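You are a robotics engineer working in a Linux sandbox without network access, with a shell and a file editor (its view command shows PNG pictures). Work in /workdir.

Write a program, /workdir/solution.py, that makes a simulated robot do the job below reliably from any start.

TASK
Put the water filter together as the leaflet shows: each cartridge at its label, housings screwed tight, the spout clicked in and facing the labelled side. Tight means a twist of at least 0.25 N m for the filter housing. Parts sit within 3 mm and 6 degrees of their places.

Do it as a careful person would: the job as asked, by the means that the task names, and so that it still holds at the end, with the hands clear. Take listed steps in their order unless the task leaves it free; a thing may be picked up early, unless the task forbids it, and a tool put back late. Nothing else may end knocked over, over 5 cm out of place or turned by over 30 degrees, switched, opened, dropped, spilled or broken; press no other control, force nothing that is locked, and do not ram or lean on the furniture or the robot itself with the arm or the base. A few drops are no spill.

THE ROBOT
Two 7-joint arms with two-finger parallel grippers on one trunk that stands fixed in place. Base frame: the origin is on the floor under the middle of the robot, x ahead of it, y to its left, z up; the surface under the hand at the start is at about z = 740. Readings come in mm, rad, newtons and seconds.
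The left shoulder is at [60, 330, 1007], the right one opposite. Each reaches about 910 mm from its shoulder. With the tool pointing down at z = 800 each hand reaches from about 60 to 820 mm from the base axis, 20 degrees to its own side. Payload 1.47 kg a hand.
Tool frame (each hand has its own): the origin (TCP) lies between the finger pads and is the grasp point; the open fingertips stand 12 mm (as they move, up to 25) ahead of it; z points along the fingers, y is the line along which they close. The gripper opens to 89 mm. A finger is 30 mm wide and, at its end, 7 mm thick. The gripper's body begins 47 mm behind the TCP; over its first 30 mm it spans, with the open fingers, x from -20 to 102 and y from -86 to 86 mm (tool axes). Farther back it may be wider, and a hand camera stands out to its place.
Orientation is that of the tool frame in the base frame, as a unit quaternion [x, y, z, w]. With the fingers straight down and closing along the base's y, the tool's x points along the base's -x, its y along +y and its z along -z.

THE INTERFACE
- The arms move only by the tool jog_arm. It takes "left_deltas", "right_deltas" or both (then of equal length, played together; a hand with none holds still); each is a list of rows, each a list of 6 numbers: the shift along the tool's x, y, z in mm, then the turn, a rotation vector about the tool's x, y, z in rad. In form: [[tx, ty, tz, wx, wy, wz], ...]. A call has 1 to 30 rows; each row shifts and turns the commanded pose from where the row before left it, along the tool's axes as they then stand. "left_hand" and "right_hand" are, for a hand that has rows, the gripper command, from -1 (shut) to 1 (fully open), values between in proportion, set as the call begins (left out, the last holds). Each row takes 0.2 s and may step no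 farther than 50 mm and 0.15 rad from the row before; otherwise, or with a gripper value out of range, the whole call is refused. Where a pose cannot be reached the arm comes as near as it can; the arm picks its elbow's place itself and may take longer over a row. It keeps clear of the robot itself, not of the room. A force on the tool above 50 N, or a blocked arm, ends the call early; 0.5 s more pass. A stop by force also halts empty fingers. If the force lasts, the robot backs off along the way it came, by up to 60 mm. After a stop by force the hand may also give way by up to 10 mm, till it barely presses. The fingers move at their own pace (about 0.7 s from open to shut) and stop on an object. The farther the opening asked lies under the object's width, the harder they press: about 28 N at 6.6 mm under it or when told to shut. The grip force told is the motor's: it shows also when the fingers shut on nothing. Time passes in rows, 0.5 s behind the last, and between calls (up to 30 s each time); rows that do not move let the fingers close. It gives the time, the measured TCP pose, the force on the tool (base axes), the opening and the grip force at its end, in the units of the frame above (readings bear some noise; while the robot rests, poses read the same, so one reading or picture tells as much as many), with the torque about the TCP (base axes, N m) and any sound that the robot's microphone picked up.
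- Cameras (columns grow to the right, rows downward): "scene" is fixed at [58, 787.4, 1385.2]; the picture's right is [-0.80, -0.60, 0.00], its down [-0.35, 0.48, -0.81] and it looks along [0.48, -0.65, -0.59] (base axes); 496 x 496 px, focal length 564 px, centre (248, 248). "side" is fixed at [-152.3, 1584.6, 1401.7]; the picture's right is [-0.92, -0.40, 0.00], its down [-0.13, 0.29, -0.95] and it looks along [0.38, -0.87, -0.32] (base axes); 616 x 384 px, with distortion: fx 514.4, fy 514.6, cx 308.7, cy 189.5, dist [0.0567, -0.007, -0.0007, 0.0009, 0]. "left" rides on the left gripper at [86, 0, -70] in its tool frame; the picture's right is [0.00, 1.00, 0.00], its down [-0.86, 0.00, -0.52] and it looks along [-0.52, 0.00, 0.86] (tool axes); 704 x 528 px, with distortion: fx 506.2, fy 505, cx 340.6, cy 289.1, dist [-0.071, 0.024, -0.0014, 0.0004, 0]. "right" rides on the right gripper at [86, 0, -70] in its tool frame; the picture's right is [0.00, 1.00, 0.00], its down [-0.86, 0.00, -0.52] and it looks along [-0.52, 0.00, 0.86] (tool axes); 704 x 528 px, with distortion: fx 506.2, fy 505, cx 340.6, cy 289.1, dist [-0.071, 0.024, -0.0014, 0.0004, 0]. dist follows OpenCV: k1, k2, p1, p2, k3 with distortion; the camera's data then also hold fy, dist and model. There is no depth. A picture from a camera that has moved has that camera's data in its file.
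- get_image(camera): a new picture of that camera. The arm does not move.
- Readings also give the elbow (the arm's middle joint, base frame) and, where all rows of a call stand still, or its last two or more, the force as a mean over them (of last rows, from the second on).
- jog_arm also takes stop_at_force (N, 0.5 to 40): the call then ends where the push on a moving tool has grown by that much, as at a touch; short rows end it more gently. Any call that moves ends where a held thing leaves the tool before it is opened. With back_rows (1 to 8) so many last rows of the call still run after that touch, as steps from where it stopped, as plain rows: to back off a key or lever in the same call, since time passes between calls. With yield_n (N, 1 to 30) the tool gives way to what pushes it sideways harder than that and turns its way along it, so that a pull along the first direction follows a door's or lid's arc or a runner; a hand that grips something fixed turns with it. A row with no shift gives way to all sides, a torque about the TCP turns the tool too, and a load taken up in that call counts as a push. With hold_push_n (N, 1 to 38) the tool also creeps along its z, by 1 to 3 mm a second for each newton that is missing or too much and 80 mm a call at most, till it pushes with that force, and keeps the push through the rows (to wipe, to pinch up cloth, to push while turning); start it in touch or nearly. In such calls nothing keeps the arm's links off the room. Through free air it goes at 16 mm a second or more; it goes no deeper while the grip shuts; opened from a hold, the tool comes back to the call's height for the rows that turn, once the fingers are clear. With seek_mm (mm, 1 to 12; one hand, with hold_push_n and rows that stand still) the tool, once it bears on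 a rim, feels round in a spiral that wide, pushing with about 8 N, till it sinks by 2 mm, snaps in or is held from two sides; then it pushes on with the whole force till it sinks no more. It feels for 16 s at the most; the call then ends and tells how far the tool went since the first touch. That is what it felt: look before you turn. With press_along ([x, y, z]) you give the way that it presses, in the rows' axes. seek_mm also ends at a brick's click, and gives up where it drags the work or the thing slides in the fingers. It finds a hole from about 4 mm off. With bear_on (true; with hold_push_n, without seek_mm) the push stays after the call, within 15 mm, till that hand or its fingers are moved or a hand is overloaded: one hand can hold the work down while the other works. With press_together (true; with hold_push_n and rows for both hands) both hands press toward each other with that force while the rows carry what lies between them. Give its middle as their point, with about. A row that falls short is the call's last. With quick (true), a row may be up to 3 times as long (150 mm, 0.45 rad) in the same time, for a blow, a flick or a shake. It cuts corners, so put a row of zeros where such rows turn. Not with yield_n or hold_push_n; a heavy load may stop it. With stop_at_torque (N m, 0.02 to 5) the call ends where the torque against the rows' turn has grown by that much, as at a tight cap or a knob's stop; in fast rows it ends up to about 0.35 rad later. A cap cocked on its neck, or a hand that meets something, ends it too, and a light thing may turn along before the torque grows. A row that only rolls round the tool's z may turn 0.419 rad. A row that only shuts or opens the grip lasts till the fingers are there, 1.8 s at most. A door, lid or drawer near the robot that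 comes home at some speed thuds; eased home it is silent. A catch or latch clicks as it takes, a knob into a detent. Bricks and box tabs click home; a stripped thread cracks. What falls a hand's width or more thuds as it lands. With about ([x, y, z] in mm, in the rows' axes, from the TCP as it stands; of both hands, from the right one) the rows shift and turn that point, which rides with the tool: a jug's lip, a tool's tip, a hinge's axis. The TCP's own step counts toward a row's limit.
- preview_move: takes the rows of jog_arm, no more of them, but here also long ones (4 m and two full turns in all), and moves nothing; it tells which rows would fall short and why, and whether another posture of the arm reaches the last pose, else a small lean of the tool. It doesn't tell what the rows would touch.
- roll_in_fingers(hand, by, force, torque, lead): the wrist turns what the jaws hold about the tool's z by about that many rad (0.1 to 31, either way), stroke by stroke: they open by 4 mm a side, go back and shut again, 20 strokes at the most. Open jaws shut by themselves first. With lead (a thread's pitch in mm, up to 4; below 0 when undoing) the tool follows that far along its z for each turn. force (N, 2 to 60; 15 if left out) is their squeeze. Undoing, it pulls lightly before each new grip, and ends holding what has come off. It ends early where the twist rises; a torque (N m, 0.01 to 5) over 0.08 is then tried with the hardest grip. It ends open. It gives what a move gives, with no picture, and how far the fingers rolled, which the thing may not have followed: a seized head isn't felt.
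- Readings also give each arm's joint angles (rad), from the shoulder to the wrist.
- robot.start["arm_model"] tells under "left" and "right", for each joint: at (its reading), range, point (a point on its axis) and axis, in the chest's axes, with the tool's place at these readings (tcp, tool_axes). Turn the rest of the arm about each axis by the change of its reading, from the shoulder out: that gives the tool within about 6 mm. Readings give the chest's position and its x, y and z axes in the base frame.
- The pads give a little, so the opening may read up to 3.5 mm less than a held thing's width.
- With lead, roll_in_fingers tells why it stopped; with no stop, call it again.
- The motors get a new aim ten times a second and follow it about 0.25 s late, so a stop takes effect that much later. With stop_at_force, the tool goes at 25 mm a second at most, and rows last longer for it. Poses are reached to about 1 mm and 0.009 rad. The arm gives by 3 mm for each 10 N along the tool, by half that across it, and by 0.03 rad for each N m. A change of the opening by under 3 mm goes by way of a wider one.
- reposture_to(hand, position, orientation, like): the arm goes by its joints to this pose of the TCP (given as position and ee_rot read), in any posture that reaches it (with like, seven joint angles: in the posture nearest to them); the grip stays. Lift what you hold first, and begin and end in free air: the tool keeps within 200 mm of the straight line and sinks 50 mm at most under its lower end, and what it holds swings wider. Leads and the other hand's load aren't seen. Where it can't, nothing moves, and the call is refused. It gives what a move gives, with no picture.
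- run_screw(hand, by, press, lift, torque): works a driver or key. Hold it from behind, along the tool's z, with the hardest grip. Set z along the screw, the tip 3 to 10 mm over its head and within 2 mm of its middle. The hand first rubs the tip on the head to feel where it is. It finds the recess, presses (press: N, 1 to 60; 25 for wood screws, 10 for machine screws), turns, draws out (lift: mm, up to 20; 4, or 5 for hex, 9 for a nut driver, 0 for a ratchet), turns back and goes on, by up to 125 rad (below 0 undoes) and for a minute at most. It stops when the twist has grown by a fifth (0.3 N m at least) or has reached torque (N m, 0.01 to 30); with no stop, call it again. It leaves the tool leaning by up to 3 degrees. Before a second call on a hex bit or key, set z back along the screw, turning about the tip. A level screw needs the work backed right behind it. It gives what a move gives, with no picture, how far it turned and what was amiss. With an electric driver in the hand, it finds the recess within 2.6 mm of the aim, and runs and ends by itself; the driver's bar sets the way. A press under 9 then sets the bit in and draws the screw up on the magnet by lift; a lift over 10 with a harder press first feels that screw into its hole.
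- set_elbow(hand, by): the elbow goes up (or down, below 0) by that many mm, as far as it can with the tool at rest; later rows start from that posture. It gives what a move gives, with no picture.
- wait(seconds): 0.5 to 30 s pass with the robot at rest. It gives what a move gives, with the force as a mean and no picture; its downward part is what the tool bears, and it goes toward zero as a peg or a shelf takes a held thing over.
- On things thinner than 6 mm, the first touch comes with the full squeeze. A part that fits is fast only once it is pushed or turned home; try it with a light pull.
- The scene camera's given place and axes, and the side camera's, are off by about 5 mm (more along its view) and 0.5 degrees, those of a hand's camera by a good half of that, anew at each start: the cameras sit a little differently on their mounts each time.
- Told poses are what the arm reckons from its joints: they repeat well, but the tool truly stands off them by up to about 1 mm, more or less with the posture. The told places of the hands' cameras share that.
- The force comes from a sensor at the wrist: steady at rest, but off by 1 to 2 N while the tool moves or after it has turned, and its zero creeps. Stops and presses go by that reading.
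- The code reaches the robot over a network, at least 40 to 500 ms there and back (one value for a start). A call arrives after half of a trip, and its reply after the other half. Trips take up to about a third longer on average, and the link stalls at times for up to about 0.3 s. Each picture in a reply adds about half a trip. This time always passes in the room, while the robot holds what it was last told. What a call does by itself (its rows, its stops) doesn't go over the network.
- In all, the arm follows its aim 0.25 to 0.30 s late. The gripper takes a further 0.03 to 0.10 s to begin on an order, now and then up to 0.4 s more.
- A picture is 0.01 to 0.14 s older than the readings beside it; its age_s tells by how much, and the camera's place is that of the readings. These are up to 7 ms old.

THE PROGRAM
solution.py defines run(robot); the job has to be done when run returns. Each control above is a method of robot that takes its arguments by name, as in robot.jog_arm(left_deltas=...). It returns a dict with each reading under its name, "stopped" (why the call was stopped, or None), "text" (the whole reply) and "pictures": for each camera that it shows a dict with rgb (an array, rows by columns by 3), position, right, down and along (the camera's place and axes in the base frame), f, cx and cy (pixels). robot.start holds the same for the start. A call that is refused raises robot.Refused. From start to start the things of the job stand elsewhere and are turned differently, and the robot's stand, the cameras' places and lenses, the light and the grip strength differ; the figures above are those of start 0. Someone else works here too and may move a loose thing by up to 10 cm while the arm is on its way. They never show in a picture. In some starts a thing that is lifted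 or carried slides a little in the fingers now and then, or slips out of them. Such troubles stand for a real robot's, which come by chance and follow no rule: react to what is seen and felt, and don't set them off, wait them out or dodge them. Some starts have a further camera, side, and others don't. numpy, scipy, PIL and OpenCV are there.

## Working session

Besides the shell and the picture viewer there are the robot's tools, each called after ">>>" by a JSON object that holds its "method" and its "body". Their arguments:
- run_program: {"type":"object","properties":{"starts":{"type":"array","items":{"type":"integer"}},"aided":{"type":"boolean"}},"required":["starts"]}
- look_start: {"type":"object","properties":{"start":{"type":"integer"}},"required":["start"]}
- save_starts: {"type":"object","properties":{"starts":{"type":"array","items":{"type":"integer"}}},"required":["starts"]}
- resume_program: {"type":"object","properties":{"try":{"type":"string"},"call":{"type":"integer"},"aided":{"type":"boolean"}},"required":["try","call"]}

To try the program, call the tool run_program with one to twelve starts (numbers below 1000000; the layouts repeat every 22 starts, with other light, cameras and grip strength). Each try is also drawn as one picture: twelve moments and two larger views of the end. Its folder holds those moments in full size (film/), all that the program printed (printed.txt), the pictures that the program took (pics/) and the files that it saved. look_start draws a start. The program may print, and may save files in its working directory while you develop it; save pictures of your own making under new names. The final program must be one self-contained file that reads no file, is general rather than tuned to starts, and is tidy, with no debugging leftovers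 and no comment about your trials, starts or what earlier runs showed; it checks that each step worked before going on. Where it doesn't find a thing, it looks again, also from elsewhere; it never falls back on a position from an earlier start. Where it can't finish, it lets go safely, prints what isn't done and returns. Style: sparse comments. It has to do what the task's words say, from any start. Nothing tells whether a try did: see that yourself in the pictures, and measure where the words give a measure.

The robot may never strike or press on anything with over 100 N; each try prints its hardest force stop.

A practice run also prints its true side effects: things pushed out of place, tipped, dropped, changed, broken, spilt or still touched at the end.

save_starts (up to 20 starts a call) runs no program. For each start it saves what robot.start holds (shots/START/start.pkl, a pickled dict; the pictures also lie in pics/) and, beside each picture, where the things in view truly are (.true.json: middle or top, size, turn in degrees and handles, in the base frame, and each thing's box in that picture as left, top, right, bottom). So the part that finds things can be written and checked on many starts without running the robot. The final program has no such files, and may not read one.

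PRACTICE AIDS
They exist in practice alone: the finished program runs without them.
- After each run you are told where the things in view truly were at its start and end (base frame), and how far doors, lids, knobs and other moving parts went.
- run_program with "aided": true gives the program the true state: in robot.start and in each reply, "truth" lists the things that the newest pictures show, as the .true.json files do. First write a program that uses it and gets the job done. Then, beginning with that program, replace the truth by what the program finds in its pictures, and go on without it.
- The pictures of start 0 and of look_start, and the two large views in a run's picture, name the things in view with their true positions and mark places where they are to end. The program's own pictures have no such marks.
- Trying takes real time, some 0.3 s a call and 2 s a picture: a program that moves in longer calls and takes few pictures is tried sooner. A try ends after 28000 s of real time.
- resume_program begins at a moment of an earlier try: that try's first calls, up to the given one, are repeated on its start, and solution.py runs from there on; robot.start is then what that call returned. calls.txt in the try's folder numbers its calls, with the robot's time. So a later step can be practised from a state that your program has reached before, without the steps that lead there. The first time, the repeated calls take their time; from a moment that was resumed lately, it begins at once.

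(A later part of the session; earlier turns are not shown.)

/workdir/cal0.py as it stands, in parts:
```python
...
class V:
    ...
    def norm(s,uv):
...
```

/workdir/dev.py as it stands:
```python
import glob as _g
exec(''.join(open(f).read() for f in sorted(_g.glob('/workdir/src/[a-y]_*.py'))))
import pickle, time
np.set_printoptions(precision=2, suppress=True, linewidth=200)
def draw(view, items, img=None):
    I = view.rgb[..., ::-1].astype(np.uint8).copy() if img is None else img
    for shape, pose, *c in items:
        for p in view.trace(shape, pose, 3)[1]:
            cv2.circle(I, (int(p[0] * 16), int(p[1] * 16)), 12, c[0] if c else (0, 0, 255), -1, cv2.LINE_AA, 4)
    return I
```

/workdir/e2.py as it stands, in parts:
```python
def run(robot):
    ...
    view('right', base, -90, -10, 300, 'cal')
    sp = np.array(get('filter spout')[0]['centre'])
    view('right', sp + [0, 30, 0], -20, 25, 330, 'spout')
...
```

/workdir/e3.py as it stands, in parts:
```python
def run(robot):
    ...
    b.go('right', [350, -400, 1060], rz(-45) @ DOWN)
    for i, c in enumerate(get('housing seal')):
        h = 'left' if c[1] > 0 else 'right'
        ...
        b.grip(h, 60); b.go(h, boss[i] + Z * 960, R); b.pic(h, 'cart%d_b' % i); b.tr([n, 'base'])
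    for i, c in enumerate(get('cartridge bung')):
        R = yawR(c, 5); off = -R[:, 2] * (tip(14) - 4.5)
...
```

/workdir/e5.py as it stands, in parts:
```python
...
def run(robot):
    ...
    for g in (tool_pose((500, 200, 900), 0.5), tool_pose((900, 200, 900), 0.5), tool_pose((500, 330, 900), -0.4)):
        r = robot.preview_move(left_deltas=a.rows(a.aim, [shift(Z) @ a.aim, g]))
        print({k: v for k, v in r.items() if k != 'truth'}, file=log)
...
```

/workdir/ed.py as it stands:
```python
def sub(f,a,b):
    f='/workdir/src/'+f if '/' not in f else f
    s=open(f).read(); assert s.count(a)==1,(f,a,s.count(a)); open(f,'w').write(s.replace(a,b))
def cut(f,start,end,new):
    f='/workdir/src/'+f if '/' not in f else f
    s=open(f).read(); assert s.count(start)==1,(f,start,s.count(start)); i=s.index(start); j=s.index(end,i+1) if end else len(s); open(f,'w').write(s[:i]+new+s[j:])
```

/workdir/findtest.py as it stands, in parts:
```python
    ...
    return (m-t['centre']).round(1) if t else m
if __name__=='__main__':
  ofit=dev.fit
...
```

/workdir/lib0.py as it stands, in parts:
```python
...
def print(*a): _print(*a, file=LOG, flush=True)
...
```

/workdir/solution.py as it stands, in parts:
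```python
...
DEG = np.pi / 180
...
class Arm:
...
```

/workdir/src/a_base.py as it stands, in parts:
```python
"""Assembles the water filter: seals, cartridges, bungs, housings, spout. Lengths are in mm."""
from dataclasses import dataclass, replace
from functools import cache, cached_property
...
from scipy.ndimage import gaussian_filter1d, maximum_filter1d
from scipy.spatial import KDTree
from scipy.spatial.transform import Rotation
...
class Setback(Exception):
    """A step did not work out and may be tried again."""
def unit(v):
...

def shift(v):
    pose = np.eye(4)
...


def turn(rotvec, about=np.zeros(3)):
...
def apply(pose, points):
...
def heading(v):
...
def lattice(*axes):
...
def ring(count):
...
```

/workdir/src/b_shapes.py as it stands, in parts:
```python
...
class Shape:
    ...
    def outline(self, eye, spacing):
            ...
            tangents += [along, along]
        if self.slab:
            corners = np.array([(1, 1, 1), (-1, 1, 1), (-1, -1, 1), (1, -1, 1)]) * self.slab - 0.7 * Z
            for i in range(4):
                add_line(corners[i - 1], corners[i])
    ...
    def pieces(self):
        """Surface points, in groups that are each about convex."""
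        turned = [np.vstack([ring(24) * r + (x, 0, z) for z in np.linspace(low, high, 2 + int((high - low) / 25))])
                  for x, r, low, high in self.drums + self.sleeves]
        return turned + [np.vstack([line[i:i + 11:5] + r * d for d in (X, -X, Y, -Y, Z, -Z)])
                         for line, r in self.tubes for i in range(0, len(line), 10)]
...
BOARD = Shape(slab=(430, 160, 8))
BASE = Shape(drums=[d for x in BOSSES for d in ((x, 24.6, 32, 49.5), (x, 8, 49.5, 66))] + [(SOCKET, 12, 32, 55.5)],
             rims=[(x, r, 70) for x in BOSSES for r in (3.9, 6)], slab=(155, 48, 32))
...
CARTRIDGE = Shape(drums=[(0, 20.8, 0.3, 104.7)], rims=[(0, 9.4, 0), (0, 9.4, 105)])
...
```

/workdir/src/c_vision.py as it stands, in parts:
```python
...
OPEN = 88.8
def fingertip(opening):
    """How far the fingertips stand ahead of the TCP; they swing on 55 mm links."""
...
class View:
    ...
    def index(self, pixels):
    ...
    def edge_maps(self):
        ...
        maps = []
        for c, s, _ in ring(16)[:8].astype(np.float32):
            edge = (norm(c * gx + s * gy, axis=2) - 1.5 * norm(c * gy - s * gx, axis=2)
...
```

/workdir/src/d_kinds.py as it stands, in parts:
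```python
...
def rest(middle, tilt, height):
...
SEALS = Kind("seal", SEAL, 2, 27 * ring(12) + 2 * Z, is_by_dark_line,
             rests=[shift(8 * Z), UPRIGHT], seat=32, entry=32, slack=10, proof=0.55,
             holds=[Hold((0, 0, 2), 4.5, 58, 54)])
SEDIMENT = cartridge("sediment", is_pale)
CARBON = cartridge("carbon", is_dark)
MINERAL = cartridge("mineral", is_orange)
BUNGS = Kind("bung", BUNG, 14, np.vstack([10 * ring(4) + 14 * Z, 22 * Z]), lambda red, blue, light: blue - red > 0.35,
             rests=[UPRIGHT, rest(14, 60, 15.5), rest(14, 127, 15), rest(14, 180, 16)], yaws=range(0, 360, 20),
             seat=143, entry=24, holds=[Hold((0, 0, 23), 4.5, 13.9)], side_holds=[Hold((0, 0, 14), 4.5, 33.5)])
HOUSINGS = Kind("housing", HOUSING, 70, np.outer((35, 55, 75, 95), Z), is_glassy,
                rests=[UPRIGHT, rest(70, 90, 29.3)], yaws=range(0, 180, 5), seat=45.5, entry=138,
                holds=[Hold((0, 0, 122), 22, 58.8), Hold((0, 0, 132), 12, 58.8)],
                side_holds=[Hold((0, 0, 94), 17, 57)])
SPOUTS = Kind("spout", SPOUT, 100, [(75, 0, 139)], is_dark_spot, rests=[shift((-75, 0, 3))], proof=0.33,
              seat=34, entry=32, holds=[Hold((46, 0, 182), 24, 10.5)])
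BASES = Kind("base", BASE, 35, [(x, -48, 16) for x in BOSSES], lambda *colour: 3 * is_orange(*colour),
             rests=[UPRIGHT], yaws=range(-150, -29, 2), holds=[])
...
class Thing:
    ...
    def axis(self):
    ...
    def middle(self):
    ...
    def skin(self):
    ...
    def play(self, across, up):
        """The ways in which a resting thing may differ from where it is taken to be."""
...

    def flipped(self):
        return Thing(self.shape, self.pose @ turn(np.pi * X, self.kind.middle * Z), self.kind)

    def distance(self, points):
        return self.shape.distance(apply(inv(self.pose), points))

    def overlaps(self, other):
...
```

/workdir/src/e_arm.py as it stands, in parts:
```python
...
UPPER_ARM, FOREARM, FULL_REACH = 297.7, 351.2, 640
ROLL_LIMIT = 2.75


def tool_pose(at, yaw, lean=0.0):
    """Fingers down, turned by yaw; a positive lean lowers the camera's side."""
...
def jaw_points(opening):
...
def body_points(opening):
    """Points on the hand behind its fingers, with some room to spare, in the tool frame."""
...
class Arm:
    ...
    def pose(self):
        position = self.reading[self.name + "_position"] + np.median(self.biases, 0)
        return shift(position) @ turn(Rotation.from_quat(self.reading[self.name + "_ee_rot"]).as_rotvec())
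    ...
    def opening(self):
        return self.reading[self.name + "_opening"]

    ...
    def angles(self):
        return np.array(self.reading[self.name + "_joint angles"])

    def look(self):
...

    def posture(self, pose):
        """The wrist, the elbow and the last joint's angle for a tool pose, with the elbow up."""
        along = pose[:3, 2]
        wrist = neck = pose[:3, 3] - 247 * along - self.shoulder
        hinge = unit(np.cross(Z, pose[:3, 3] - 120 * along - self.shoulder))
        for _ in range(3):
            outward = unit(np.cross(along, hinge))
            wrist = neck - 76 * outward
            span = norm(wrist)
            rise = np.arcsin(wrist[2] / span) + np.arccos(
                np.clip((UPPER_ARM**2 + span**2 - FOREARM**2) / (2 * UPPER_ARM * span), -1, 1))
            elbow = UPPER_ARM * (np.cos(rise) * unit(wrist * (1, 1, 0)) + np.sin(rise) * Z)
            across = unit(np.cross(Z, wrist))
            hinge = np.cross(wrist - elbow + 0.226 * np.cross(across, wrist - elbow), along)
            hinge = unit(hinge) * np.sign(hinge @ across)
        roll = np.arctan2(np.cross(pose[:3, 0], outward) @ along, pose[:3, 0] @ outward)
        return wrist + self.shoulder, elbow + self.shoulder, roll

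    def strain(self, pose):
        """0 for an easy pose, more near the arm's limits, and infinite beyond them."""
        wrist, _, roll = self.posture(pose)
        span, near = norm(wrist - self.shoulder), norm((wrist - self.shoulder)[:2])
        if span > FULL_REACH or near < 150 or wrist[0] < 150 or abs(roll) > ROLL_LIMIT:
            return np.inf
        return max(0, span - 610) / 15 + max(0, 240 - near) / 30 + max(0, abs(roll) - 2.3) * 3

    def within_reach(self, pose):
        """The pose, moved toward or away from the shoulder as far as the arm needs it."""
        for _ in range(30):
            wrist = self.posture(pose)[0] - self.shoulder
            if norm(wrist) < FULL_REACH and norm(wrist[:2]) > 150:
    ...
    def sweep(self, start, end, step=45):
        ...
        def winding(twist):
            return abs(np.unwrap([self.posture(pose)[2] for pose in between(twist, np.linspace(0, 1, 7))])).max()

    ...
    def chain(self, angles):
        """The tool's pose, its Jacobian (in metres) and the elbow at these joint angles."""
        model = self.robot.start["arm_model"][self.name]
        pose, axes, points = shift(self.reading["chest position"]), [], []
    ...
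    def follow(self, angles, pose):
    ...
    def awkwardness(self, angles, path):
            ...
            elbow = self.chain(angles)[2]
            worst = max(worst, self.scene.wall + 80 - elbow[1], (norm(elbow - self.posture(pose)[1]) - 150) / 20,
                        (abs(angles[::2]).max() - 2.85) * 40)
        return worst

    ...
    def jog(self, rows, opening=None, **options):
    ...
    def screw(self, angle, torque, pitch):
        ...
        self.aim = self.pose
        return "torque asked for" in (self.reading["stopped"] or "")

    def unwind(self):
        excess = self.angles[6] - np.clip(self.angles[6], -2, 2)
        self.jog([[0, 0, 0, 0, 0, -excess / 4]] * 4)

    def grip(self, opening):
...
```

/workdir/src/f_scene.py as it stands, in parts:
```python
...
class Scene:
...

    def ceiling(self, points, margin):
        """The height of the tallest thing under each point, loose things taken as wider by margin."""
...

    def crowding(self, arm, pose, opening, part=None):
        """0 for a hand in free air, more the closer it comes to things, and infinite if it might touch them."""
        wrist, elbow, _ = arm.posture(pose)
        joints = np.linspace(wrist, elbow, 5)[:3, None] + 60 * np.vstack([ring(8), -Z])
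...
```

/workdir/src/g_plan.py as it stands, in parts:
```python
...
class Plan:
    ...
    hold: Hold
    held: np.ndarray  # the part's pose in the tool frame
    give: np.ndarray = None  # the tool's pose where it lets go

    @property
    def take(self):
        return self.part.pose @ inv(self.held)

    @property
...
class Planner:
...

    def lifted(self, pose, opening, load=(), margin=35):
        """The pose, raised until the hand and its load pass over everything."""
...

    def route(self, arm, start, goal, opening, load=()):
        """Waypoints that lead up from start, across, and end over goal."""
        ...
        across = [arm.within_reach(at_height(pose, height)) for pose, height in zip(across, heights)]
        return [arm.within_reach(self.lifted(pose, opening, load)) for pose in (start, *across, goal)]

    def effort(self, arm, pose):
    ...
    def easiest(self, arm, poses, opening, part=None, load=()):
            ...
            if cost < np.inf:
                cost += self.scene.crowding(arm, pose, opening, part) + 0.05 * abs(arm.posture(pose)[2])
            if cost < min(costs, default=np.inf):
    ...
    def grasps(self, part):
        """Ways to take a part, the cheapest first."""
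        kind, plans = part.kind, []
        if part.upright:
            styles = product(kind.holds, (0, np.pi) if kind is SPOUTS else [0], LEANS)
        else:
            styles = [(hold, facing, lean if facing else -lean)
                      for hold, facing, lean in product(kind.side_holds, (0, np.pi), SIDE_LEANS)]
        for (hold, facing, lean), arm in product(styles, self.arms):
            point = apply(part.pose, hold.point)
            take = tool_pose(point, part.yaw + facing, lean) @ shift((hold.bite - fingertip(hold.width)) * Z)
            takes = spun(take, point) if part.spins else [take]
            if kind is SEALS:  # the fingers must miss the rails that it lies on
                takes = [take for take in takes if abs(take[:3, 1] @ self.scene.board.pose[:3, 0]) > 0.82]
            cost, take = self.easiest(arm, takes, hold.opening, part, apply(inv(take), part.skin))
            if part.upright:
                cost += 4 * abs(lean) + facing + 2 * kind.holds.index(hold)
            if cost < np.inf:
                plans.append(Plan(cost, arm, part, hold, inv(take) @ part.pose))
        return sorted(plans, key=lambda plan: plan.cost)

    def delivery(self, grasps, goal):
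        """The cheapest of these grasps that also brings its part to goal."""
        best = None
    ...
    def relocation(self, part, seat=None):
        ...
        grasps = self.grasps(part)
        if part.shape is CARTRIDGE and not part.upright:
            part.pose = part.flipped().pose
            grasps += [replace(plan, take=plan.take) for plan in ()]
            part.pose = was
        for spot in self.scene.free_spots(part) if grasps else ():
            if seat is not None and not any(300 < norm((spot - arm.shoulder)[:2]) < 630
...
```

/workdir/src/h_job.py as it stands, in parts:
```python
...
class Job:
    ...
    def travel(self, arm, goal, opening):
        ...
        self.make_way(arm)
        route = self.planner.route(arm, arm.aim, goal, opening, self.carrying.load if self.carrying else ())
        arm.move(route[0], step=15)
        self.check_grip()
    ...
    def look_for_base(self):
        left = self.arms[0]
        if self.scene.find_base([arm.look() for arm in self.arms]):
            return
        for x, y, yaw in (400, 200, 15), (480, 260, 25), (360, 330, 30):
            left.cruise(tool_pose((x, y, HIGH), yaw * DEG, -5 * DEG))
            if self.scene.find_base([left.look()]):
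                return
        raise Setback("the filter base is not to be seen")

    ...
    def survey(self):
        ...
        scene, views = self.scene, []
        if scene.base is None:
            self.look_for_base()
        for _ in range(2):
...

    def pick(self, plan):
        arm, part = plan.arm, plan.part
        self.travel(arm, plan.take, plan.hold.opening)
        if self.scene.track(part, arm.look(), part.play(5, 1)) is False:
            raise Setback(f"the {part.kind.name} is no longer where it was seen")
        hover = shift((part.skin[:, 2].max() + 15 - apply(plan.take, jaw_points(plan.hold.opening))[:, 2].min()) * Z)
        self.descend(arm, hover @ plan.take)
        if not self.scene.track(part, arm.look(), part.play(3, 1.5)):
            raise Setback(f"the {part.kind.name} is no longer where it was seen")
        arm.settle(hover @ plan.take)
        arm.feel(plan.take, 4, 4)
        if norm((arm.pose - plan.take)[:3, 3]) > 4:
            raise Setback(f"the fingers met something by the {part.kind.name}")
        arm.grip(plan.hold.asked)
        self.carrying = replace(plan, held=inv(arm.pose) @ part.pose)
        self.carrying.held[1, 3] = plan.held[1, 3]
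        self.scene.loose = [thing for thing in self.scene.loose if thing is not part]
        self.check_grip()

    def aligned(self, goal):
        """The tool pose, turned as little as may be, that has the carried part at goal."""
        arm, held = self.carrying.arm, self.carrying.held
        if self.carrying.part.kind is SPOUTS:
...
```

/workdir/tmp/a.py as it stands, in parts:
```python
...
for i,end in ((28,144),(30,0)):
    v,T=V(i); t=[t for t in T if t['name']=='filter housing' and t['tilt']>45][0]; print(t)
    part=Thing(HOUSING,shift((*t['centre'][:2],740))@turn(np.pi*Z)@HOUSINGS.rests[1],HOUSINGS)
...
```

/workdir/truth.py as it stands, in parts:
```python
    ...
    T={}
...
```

View /workdir/tmp/m.png

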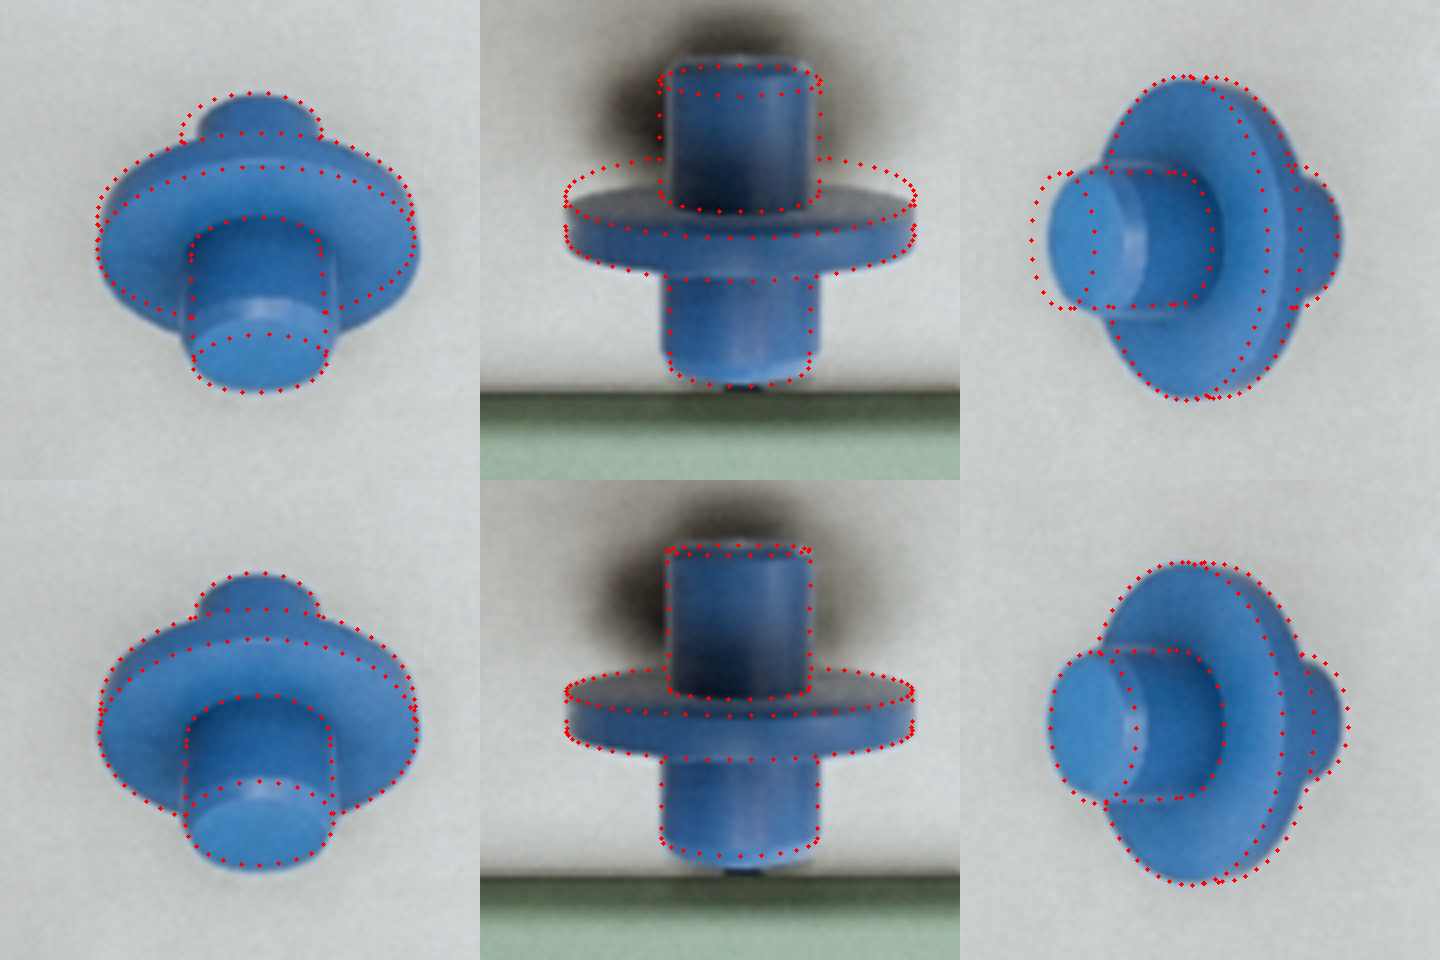

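```bash
cd /workdir && python3 - <<'E'
from ed import *
cut('d_kinds.py','    def flipped','    def distance','''    def flipped(self):
        """The same thing, lying with its ends swapped."""
        pose = turn((self.yaw + np.pi) * Z) @ min(self.kind.rests, key=lambda way: abs(way[2, 2] + self.axis[2]))
        return replace(self, pose=shift(self.middle - apply(pose, self.kind.middle * Z)) @ pose)

''')
sub('d_kinds.py',', rest(14, 180, 16)]',']')
sub('g_plan.py','''    held: np.ndarray  # the part's pose in the tool frame
    give: np.ndarray = None  # the tool's pose where it lets go

    @property
    def take(self):
        return self.part.pose @ inv(self.held)
''','''    held: np.ndarray  # the part's pose in the tool frame
    take: np.ndarray  # the tool's poses where it grips and where it lets go
    give: np.ndarray = None
''')
cut('g_plan.py','''        kind, plans = part.kind, []''','    def delivery','''        kind, plans = part.kind, []
        if part.upright:
            styles = product([part], kind.holds, (0, np.pi) if kind is SPOUTS else [0], LEANS)
        else:
            ways = [part, part.flipped()] if part.shape is CARTRIDGE else [part]
            styles = [(way, hold, facing, lean if facing else -lean)
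                      for way, hold, facing, lean in product(ways, kind.side_holds, (0, np.pi), SIDE_LEANS)]
        for (way, hold, facing, lean), arm in product(styles, self.arms):
            point = apply(way.pose, hold.point)
            take = tool_pose(point, way.yaw + facing, lean) @ shift((hold.bite - fingertip(hold.width)) * Z)
            held, takes = inv(take) @ way.pose, spun(take, point) if part.spins else [take]
            if kind is SEALS:  # the fingers must miss the rails that it lies on
                takes = [take for take in takes if abs(take[:3, 1] @ self.scene.board.pose[:3, 0]) > 0.82]
            cost, take = self.easiest(arm, takes, hold.opening, part, apply(held, part.shape.skin))
            if part.upright:
                cost += 4 * abs(lean) + facing + 2 * kind.holds.index(hold)
            if cost < np.inf:
                plans.append(Plan(cost, arm, part, hold, held, take))
        return sorted(plans, key=lambda plan: plan.cost)

''')
sub('g_plan.py','''        if part.shape is CARTRIDGE and not part.upright:
            part.pose = part.flipped().pose
            grasps += [replace(plan, take=plan.take) for plan in ()]
            part.pose = was
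''','')
cut('h_job.py','    def pick','    def aligned','''    def pick(self, plan):
        arm, part, opening = plan.arm, plan.part, plan.hold.opening
        part.pose = plan.take @ plan.held
        hover = shift((part.skin[:, 2].max() + 15 - apply(plan.take, jaw_points(opening))[:, 2].min()) * Z)
        self.travel(arm, plan.take, opening)
        if self.scene.track(part, arm.look(), part.play(5, 1)) is False:
            raise Setback(f"the {part.kind.name} is no longer where it was seen")
        self.descend(arm, hover @ part.pose @ inv(plan.held))
        if not self.scene.track(part, arm.look(), part.play(3, 1.5)):
            raise Setback(f"the {part.kind.name} is no longer where it was seen")
        take = part.pose @ inv(plan.held)
        arm.settle(hover @ take)
        arm.feel(take, 4, 4)
        if norm((arm.pose - take)[:3, 3]) > 4:
            raise Setback(f"the fingers met something by the {part.kind.name}")
        arm.grip(plan.hold.asked)
        self.carrying = replace(plan, held=inv(arm.pose) @ part.pose)
        self.carrying.held[1, 3] = plan.held[1, 3]
        self.scene.loose.remove(part)
        self.check_grip()

''')
E
cat > dry.py <<'E'
"""planner dry run: kinematic robot, perfect vision"""
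import dev,sys
from dev import *
from truth import things
def truth_things(T):
    out=[]
    for t in T:
        c=np.array(t['centre'],float); n=t['name']
        kind={'housing seal':SEALS,'sediment cartridge':SEDIMENT,'carbon cartridge':CARBON,'mineral cartridge':MINERAL,'cartridge bung':BUNGS,'filter housing':HOUSINGS,'filter spout':SPOUTS}.get(n)
        if not kind: continue
        if kind is SPOUTS: pose=shift((c[0],c[1],751.5))@turn((t['yaw']-90)*DEG*Z)@shift(-36*X)
        else:
            tilt=t.get('tilt',0); tilt=tilt if tilt>10 else 0
            pose=shift(c)@turn((t['yaw']+(90 if kind is not BUNGS else 0))*DEG*Z)@turn(tilt*DEG*Y)@shift(-{SEALS:2,BUNGS:15,HOUSINGS:72}.get(kind,52.5)*Z)
            if not tilt: pose[:3,:3]=np.eye(3)
            else: pose[2,3]+=0.7
        out.append(Thing(kind.shape,pose,kind))
    return out
class Fake:
    class Refused(Exception): pass
    def __init__(s,n):
        s.start=pickle.load(open(f'shots/{n}/start.pkl','rb')); s.r=dict(s.start); s.wallmin=999; s.rep=0; s.t=0
    def put(s,h,q):
        a=s.arms[h]; T,_,e=a.chain(q)
        s.r=dict(s.r); s.r[h+'_joint angles']=q; s.r[h+'_position']=T[:3,3]; s.r[h+'_ee_rot']=Rotation.from_matrix(T[:3,:3]).as_quat(); s.r['stopped']=None
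        rg=np.array(s.start['arm_model'][h]['range'])
        if ((q<rg[:,0])|(q>rg[:,1])).any(): s.notes.add(f'LIMIT{h[0]}{np.argmax((q<rg[:,0])|(q>rg[:,1]))+1}')
        s.wallmin=min(s.wallmin,e[1]-a.scene.wall)
    def jog_arm(s,**k):
        h='left' if 'left_deltas' in k else 'right'; a=s.arms[h]; q=np.array(s.r[h+'_joint angles']); g=a.aim
        for row in k[h+'_deltas']:
            assert norm(row[:3])<=50 and (norm(row[3:])<=0.15 or norm(row[:5])==0),row
            g=g@shift(row[:3])@turn(row[3:]); q=a.follow(a.follow(q,g),g); s.put(h,q); s.t+=0.2
            if norm((a.chain(q)[0]-g)[:3,3])>5: s.notes.add('SHORT')
        s.t+=0.7
        if h+'_hand' in k: s.r[h+'_opening']=(k[h+'_hand']+1)*OPEN/2
        return s.r
    def reposture_to(s,hand,like,**k): s.put(hand,np.array(like)); s.rep+=1; return s.r
    def roll_in_fingers(s,**k): return dict(s.r,stopped='torque asked for')
def ang(T):
    yaw=heading(T[:3,1])-np.pi/2; L=inv(turn(yaw*Z))@T
    return f'{round(yaw/DEG)%360}/{round(np.arctan2(L[0,2],-L[2,2])/DEG)}'
if __name__=='__main__':
  for n in map(int,sys.argv[1:]):
    r=Fake(n%22); job=Job(r); r.arms={a.name:a for a in job.arms}; r.notes=set(); sc=job.scene
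    T=[t for k in (n%22,n%22+22) if k<40 for t in things(k)]; T=list({(t['name'],tuple(np.round(np.array(t['centre'])/8))):t for t in T}.values())
    by=[t for t in T if t['name']=='filter base'][0]['centre'][1]
    sc.base=Thing(BASE,shift((593,by,748.5))@turn(-np.pi/2*Z),BASES); sc.board=Thing(BOARD,shift((613,by,740))@turn(-np.pi/2*Z))
    sc.loose=[]
    for t in truth_things(T):
        if all(norm(t.middle-o.middle)>10 for o in sc.loose): sc.loose.append(t)
    rng=np.random.default_rng(n)
    for t in sc.loose if n>=22 else ():
        if t.kind not in (SEALS,SPOUTS) and rng.random()<0.5:
            was=t.pose; t.pose=shift(np.r_[rng.uniform(-70,70,2),0])@was; t.pose=shift((sc.floor(t.middle[None])-sc.floor(was[None,:3,3]))*Z)@t.pose
            if min(o.distance(t.skin).min() for o in sc.others(t))<20 or t.middle[0]>740 or (t.middle[0]>660 and abs(t.middle[1]-by)<170): t.pose=was
    Arm.look=lambda s:None; sc.track=sc.refit=lambda *a,**k:True
    job.sight_load=lambda v:None; job.confirm=lambda *a:None; job.check_grip=lambda:None
    def tell(part):
        for b in ((90,180,270) if part.kind is BUNGS else (0,)): job.view_of(part.middle+(72*X if part.kind is HOUSINGS else 0),(part.yaw if part.kind is BUNGS else 0)+b*DEG)
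    job.tell_ends=tell
    def click(step): a=job.carrying.arm; job.release(); return a
    job.click=click
    op=job.pick; out=[]
    def pick(plan):
        out.append(f"{plan.part.kind.name[:3]}{'' if plan.part.upright else '~'}:{plan.arm.name[0]}{plan.cost:.0f}"+(f"({ang(plan.take)}>{ang(plan.give)})" if plan.cost>5 or not plan.part.upright else '')); op(plan)
    job.pick=pick
    t0=time.time(); nl=len(sc.loose)
    try:
        job.look_around()
        for step in job.steps:
            job.perform(step)
            if r.notes: out.append('!'+','.join(r.notes)); r.notes=set()
        job.free_hands()
    except Setback as e: out.append('FAIL '+str(e))
    print(n,by,nl,*out,'| wall',round(r.wallmin),'rep',r.rep,'cpu',round(time.time()-t0),flush=True)
E
(./py dry.py 0 1 2 3 > tmp/o1.txt 2>&1 &  ./py dry.py 13 14 21 7 > tmp/o2.txt 2>&1; wait); cat tmp/o1.txt tmp/o2.txt
```

```text
Traceback (most recent call last):
  File "/workdir/dry.py", line 70, in <module>
    job.look_around()
    ~~~~~~~~~~~~~~~^^
  File "<string>", line 1173, in look_around
  File "<string>", line 642, in calibrate
AttributeError: 'NoneType' object has no attribute 'picture'
Traceback (most recent call last):
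  File "/workdir/dry.py", line 70, in <module>
    job.look_around()
    ~~~~~~~~~~~~~~~^^
  File "<string>", line 1173, in look_around
  File "<string>", line 642, in calibrate
AttributeError: 'NoneType' object has no attribute 'picture'
```

```bash
cd /workdir && sed -i 's/Arm.look=lambda s:None;/Arm.look=lambda s:None; Arm.calibrate=lambda s,v:v;/' dry.py && python3 - <<'E'
s=open('dev.py').read()
s=s.replace("exec(''.join(open(f).read() for f in sorted(_g.glob('/workdir/src/[a-y]_*.py'))))","for _f in sorted(_g.glob('/workdir/src/[a-y]_*.py')): exec(compile(open(_f).read(),_f,'exec'))")
open('dev.py','w').write(s)
E
(./py dry.py 0 1 2 3 > tmp/o1.txt 2>&1 &  ./py dry.py 13 14 21 7 > tmp/o2.txt 2>&1; wait); cat tmp/o1.txt tmp/o2.txt
```

```text
0 115.0 13 sea:l1 sea:l1 sea:l2 sed:l0 car~:l2(179/32>255/-58) car:l0 min:l0 bun:l0 bun:l0 bun:l0 hou:l3 hou:r3 hou~:r1(0/14>270/-76) FAIL there is no room for the right elbow | wall 80 rep 7 cpu 69
1 65.0 13 sea:l1 sea:l1 sea:r1 sed:l1 car:l0 min:r0 bun:l0 bun:l0 bun:l1 hou~:r1(181/20>255/-70) hou:l0 hou:r1 hou:r1 FAIL there is no way to take the spout to its place | wall 111 rep 2 cpu 113
2 15.0 13 sea:l1 sea:r1 sea:l2 sed:l0 car:l0 min:l1 bun:l0 bun:l1 bun:r2 hou:l0 hou:r1 hou:r1 FAIL there is no way to take the spout to its place | wall 112 rep 2 cpu 51
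3 165.0 13 FAIL there is no room for the left elbow | wall 86 rep 3 cpu 0
13 15.0 13 sea:l1 sea:r1 sea:l1 sed:l0 car:l0 min:l1 bun:l0 bun:l0 bun~:l1(164/14>150/-46) bun:l1 !LIMITl1 hou:r3 !LIMITl1 hou:r1 hou:r1 FAIL there is no way to take the spout to its place | wall 115 rep 14 cpu 78
14 65.0 13 sea:l2 sea:l1 sea:r3 sed:l0 car:l0 min:l0 bun:l0 bun:l0 bun~:l8(192/-32>240/35) FAIL there is no room for the left elbow | wall 83 rep 3 cpu 24
21 165.0 13 sea:l1 sea:l1 sea:l1 sed:l0 car:l0 min~:l2(178/32>135/-58) min:l0 bun:l0 bun:l0 bun:l1 hou:l5 hou:r2 hou:l0 hou:r2 FAIL there is no way to take the spout to its place | wall 83 rep 6 cpu 125
7 -35.0 13 sea:r1 sea:l1 sea:r1 sed:l0 car:l0 min:r1 bun:l0 bun:l0 bun:r0 hou:r1 hou:r1 hou:r1 FAIL there is no way to take the spout to its place | wall 170 rep 4 cpu 49
```

```bash
cd /workdir && python3 - <<'E'
from ed import *
cut('e_arm.py','    def posture','    def within_reach','''    def posture(self, pose):
        """The wrist, the elbow, the last joint's angle and the wrist's bend for a tool pose, with the elbow up."""
        along = pose[:3, 2]
        neck = pose[:3, 3] - 247 * along - self.shoulder
        hinge = unit(cross(Z, pose[:3, 3] - 120 * along - self.shoulder))
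        for _ in range(3):
            outward = unit(cross(along, hinge))
            wrist = neck - 76 * outward
            span = norm(wrist)
            rise = np.arcsin(wrist[2] / span) + np.arccos(
                np.clip((UPPER_ARM**2 + span**2 - FOREARM**2) / (2 * UPPER_ARM * span), -1, 1))
            elbow = UPPER_ARM * (np.cos(rise) * unit(wrist * (1, 1, 0)) + np.sin(rise) * Z)
            across = unit(cross(Z, wrist))
            hinge = cross(unit(wrist - elbow + 0.226 * cross(across, wrist - elbow)), along)
        roll = np.arctan2(cross(pose[:3, 0], outward) @ along, pose[:3, 0] @ outward)
        return Posture(wrist + self.shoulder, elbow + self.shoulder, roll, hinge @ across)

    def strain(self, pose):
        """Near 0 for an easy pose, more toward the arm's limits, and infinite beyond them."""
        wrist, _, roll, bend = self.posture(pose)
        span, near = norm(wrist - self.shoulder), norm((wrist - self.shoulder)[:2])
        if span > FULL_REACH or near < 150 or wrist[0] < 150 or abs(roll) > ROLL_LIMIT or bend < 0.25:
            return np.inf
        excess = (span - 610) / 15, (240 - near) / 30, (abs(roll) - 2.3) * 3, (0.6 - bend) * 8
        return sum(max(0, e) for e in excess) + 0.05 * abs(roll)

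''')
sub('e_arm.py','''        """The wrist, the elbow, the last joint's angle and the wrist's bend for a tool pose, with the elbow up."""''','''        """How the arm stands for a tool pose, with its elbow up."""''')
sub('e_arm.py','ROLL_LIMIT = 2.75\n','ROLL_LIMIT = 2.75\nPosture = namedtuple("Posture", "wrist elbow roll bend")\n')
sub('a_base.py','from dataclasses','from collections import namedtuple\nfrom dataclasses')
sub('a_base.py','def shift(v):','''def cross(a, b):
    return np.array([a[1] * b[2] - a[2] * b[1], a[2] * b[0] - a[0] * b[2], a[0] * b[1] - a[1] * b[0]])


def shift(v):''')
sub('e_arm.py','wrist = self.posture(pose)[0] - self.shoulder','wrist = self.posture(pose).wrist - self.shoulder')
sub('e_arm.py','[self.posture(pose)[2] for','[self.posture(pose).roll for')
cut('e_arm.py','''            worst = max(worst, self.scene.wall''','        return worst','''            astray = max(norm(elbow - self.posture(pose).elbow) / 20 - 7, *(10 * abs(angles[::2]) - (24, 12, 24, 27)))
            worst = max(worst, self.scene.wall + 80 - elbow[1], min(astray, 19))
''')
sub('f_scene.py','wrist, elbow, _ = arm.posture(pose)','wrist, elbow = arm.posture(pose)[:2]')
sub('g_plan.py',' + 0.05 * abs(arm.posture(pose)[2])',' + 4 * (1 + pose[2, 2]) ** 2')
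sub('h_job.py','''        if scene.base is None:
            self.look_for_base()''','''        if scene.base is None:
            self.look_for_base()''')
sub('h_job.py','''        left = self.arms[0]
        if self.scene.find_base([arm.look() for arm in self.arms]):
            return
''','''        left = self.arms[0]
        views = [arm.look() for arm in self.arms]
        for arm in self.arms:
            arm.unwind()
        if self.scene.find_base(views):
            return
''')
sub('e_arm.py','''np.clip(self.angles[6], -2, 2)
        self.jog([[0, 0, 0, 0, 0, -excess / 4]] * 4)''','''np.clip(self.angles[6], -2.2, 2.2)
        if excess:
            self.jog([[0, 0, 0, 0, 0, -excess / 6]] * 6)''')
s=open('dry.py').read()
s=s.replace("        job.look_around()","        [a.unwind() for a in job.arms]; job.look_around()")
open('dry.py','w').write(s)
E
cat > tmp/a.py <<'E'
from dry import *
r=Fake(2); job=Job(r); sc=job.scene; T=things(2); by=15
sc.base=Thing(BASE,shift((593,by,748.5))@turn(-np.pi/2*Z),BASES); sc.board=Thing(BOARD,shift((613,by,740))@turn(-np.pi/2*Z))
sc.loose=[t for t in truth_things(T) if t.kind is SPOUTS]
p=sc.loose[0]; print(p.foot,p.yaw/DEG)
a=job.arms[1]
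for lean in (0,-8,-16):
    take=tool_pose(apply(p.pose,(46,0,182)),p.yaw,lean*DEG)
    print(take[:3,3],a.posture(take),norm(a.posture(take).wrist-a.shoulder),sc.crowding(a,take,28,p),job.planner.lifted(take,28,apply(inv(take),p.skin))[2,3])
E
./py tmp/a.py
```

```text
[ 722.31 -331.83  751.5 ] -250.00000000000003
[ 706.58 -288.6   933.5 ] Posture(wrist=array([ 630.74, -293.46, 1180.5 ]), elbow=array([ 281.16, -315.84, 1205.78]), roll=np.float64(-1.2856676751552718), bend=np.float64(0.9570049263050667)) 597.6420637898996 9.888867963719097e-05 1166.4695874314339
[ 706.58 -288.6   933.5 ] Posture(wrist=array([ 619.81, -268.34, 1176.08]), elbow=array([ 272.75, -306.56, 1213.91]), roll=np.float64(-1.3789867147332764), bend=np.float64(0.9260733960195331)) 588.0273932505302 7.475794207875634e-05 1166.4695874314339
[ 706.58 -288.6   933.5 ] Posture(wrist=array([ 609.99, -244.6 , 1169.12]), elbow=array([ 266.47, -297.94, 1219.05]), roll=np.float64(-1.4843928189405455), bend=np.float64(0.8789031522596289)) 579.7103195846494 7.686214492499286e-05 1166.4695874314339
```

```bash
cd /workdir && python3 - <<'E'
from ed import *
cut('f_scene.py','    def ceiling','    def crowding','''    def ceiling(self, points, margin, part=None):
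        """The height of what stands under each point, save part; loose things are taken as wider by margin."""
        height = self.backdrop(points)
        for thing in self.others(part):
            skin = thing.skin
            near = cdist(points[:, :2], skin[:, :2]) < (22 if thing is self.base else margin)
            height = np.maximum(height, (near * skin[:, 2]).max(1)) if near.any() else height
        return height

''')
sub('a_base.py','from scipy.spatial import KDTree','from scipy.spatial.distance import cdist')
sub('b_shapes.py','''        return turned + [np.vstack''','''        if self.slab:
            turned.append(lattice(np.linspace(-1, 1, 13), np.linspace(-1, 1, 5), [1]) * self.slab)
        return turned + [np.vstack''')
sub('b_shapes.py','line[i:i + 11:5]','line[i:i + 11:10]')
sub('b_shapes.py','ring(24)','ring(16)')
cut('g_plan.py','    def lifted','    def route','''    def lifted(self, pose, opening, load=(), margin=35, part=None):
        """The pose, raised until the hand and its load pass over everything."""
        points = apply(pose, np.vstack([jaw_points(opening), body_points(opening), np.reshape(load, (-1, 3))]))
        return shift(max(0, (self.scene.ceiling(points, margin, part) + 32 - points[:, 2]).max()) * Z) @ pose

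''')
sub('g_plan.py','self.lifted(pose, opening, load))\n            costs','self.lifted(shift(50 * Z) @ pose, opening, load, part=part))\n            costs')
sub('h_job.py','''        route = self.planner.route(arm, arm.aim, goal, opening, self.carrying.load if self.carrying else ())
''','''        start, load = (shift(50 * Z) @ arm.aim, self.carrying.load) if self.carrying else (arm.aim, ())
        route = self.planner.route(arm, start, goal, opening, load)
''')
E
(./py dry.py 0 1 2 3 4 5 6 8 9 10 11 > tmp/o1.txt 2>&1 &  ./py dry.py 13 14 21 7 12 15 16 17 18 19 20 > tmp/o2.txt 2>&1; wait); cat tmp/o1.txt tmp/o2.txt
```

```text
0 115.0 13 sea:l1 !LIMITl7 sea:l1 !LIMITl7 sea:l2 !LIMITl1,LIMITl7 sed:l0 !LIMITl7 car~:l4(179/32>105/-58) car:l0 !LIMITl7 min:l0 !LIMITl7 bun:l0 !LIMITl7 bun:l0 !LIMITl7 bun:l1 !LIMITl7 hou:l1 !LIMITl1,LIMITl7 hou:r3 !LIMITl7 FAIL there is no way to take the housing to its place | wall 58 rep 3 cpu 31
1 65.0 13 sea:l1 sea:l1 sea:r1 sed:l1 car:l0 min:r0 bun:l0 bun:l0 bun:l1 hou:l2 hou:r1 hou~:r5(181/26>105/-64) hou:r1 spo:r1 | wall 87 rep 4 cpu 45
2 15.0 13 sea:l1 !LIMITl7 sea:r1 sea:l2 sed:l0 car:l0 min:l0 bun:l0 bun:l1 bun:r2 hou:l0 hou:r1 hou:r0 spo:r0 | wall 110 rep 2 cpu 41
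3 165.0 13 sea:l1 !LIMITl1,LIMITl7 sea:l1 !LIMITl7 sea:l5(210/-8>75/-8) !LIMITl7 sed:l0 !LIMITl7 car:l0 !LIMITl7 min:l0 !LIMITl7 bun:l0 !LIMITl7 bun:l0 !LIMITl7 bun:l1 !LIMITl7 hou:l2 !LIMITl7 hou:r1 hou:l0 !LIMITl2,LIMITl7 hou:r1 !LIMITl5,LIMITl1,LIMITl7 spo:r3 !LIMITl1 | wall 57 rep 2 cpu 77
4 115.0 13 sea:l1 !LIMITl2,LIMITl7 sea:l1 !LIMITl2,LIMITl7 sea:l2 !LIMITl2,LIMITl1,LIMITl7 sed:l0 !LIMITl2,LIMITl7 car:l1 !LIMITl2,LIMITl7 min:l1 !LIMITl2,LIMITl1,LIMITl7 bun:l1 !LIMITl2,LIMITl1,LIMITl7 bun:l1 !LIMITl2,LIMITl7 bun:r3 !LIMITl7 hou:l0 !LIMITl7 hou:l2 !LIMITl1,LIMITl7 hou:r1 !LIMITl1,LIMITl7 spo:r1 !LIMITl1 | wall 58 rep 1 cpu 37
5 65.0 13 sea:l2 sea:l1 sea:r1 sed:l1 car:l0 min:l0 bun:l0 bun:l1 bun:l1 hou:l0 hou:r1 hou:r1 spo:r1 | wall 102 rep 4 cpu 37
6 65.0 13 sea:l1 sea:l1 sea:r1 sed~:l5(179/32>255/-58) sed:l0 car:l0 min:l0 bun:l0 bun:l0 bun:r0 hou:l8(135/-16>165/-16) hou:r1 hou:r1 spo:r1 | wall 82 rep 4 cpu 42
8 65.0 13 sea:l1 sea:l1 sea:r1 bun:l1 min:r0 bun:l1 bun:l1 bun:l1 bun:l1 FAIL no sediment cartridge can be got into reach | wall 88 rep 3 cpu 30
9 65.0 13 sea:l1 sea:l1 sea:r1 sed:l0 car:l0 min:r0 bun:l0 bun:l0 bun:l1 hou:l3 hou:r1 hou:r1 spo:r1 | wall 82 rep 3 cpu 38
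10 15.0 13 sea:l1 sea:r1 sea:l2 sed:l1 car:l0 min:r0 bun:l0 bun:l1 bun:l1 hou:r2 hou:r1 hou~:r5(179/26>285/-64) hou:r0 spo:r0 | wall 93 rep 4 cpu 39
11 -35.0 13 sea:r1 sea:l2 sea:r1 sed:l0 car:l0 min:r1 bun:l0 bun:l0 bun:l1 hou:r1 hou:r0 hou:r0 spo:r0 | wall 144 rep 3 cpu 38
13 15.0 13 sea:l1 sea:r1 sea:l2 sed:l0 car:l0 min:l0 bun:l0 bun:l0 bun~:l3(164/14>90/-46) bun:l1 hou:r2 hou:r1 hou:r1 spo:r0 | wall 84 rep 4 cpu 41
14 65.0 13 sea:l2 sea:l1 sea:r3 sed:l0 car:l0 min:l1 bun:l0 bun:l1 hou:r0 FAIL there is no way to take the bung to its place | wall 83 rep 5 cpu 26
21 165.0 13 sea:l1 sea:l1 sea:l1 sed:l0 car:l0 min~:l4(178/32>285/-58) min:l0 bun:l0 bun:l0 bun:l1 hou:l3 hou:l6(135/-16>240/-16) hou:r1 spo:r3 | wall 65 rep 11 cpu 45
7 -35.0 13 sea:r1 sea:l1 sea:r1 sed:l0 car:l0 min:r1 bun:l0 bun:r0 bun:l2 hou:r1 hou:r0 hou:r1 spo:r0 | wall 126 rep 4 cpu 44
12 65.0 13 sea:l1 !LIMITl7 sea:l2 !LIMITl7 sea:r1 !LIMITl7 sed:l0 !LIMITl7 car:l1 !LIMITl7 min:l1 !LIMITl7 bun:l0 !LIMITl7 bun:l0 !LIMITl7 bun:l0 !LIMITl7 hou:l5 !LIMITl7 hou:r1 !LIMITl7 hou~:r9(355/14>120/-76) hou:l0 !LIMITl7 spo:r1 !LIMITl7 | wall 58 rep 4 cpu 49
15 65.0 13 sea:l1 sea:l1 sea:r1 sed:l0 car:l0 min:l0 bun:l0 bun:l0 bun:l1 hou:l8(135/-16>165/-16) hou:r2 FAIL there is no way to take the housing to its place | wall 113 rep 2 cpu 26
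16 65.0 13 sea:l1 sea:l1 sea:r1 sed:l0 car:l0 min:l0 bun:l0 bun:l0 bun:r0 hou:l6(120/-16>135/-16) hou:r1 hou:r1 spo:r1 | wall 64 rep 2 cpu 36
17 65.0 13 sea:l1 sea:l1 sea:r1 sed:l0 car~:l3(153/32>105/-58) car:l0 min:l1 bun:l0 bun:l0 bun:l1 hou:l0 hou:r1 hou:r1 spo:r1 | wall 90 rep 1 cpu 42
18 115.0 13 sea:l1 sea:l1 sea:l3 sed:l1 car:l0 min:l1 bun:l0 bun:l1 bun:l1 hou:l0 hou:l2 hou:r1 spo:r1 | wall 117 rep 3 cpu 37
19 65.0 13 sea:l1 sea:l2 sea:r1 sed~:l5(171/32>240/-58) sed:l0 car:l0 min:r1 bun:l0 bun:l0 bun:l1 hou:l8(135/-16>165/-16) hou:r1 hou:r1 spo:r1 | wall 69 rep 5 cpu 44
20 115.0 13 sea:l1 sea:l1 sea:l2 sed:l0 car:l0 min:l0 bun:l0 bun:l0 bun:l0 hou:l4 hou:r3 hou:r2 spo:r1 | wall 82 rep 6 cpu 34
```

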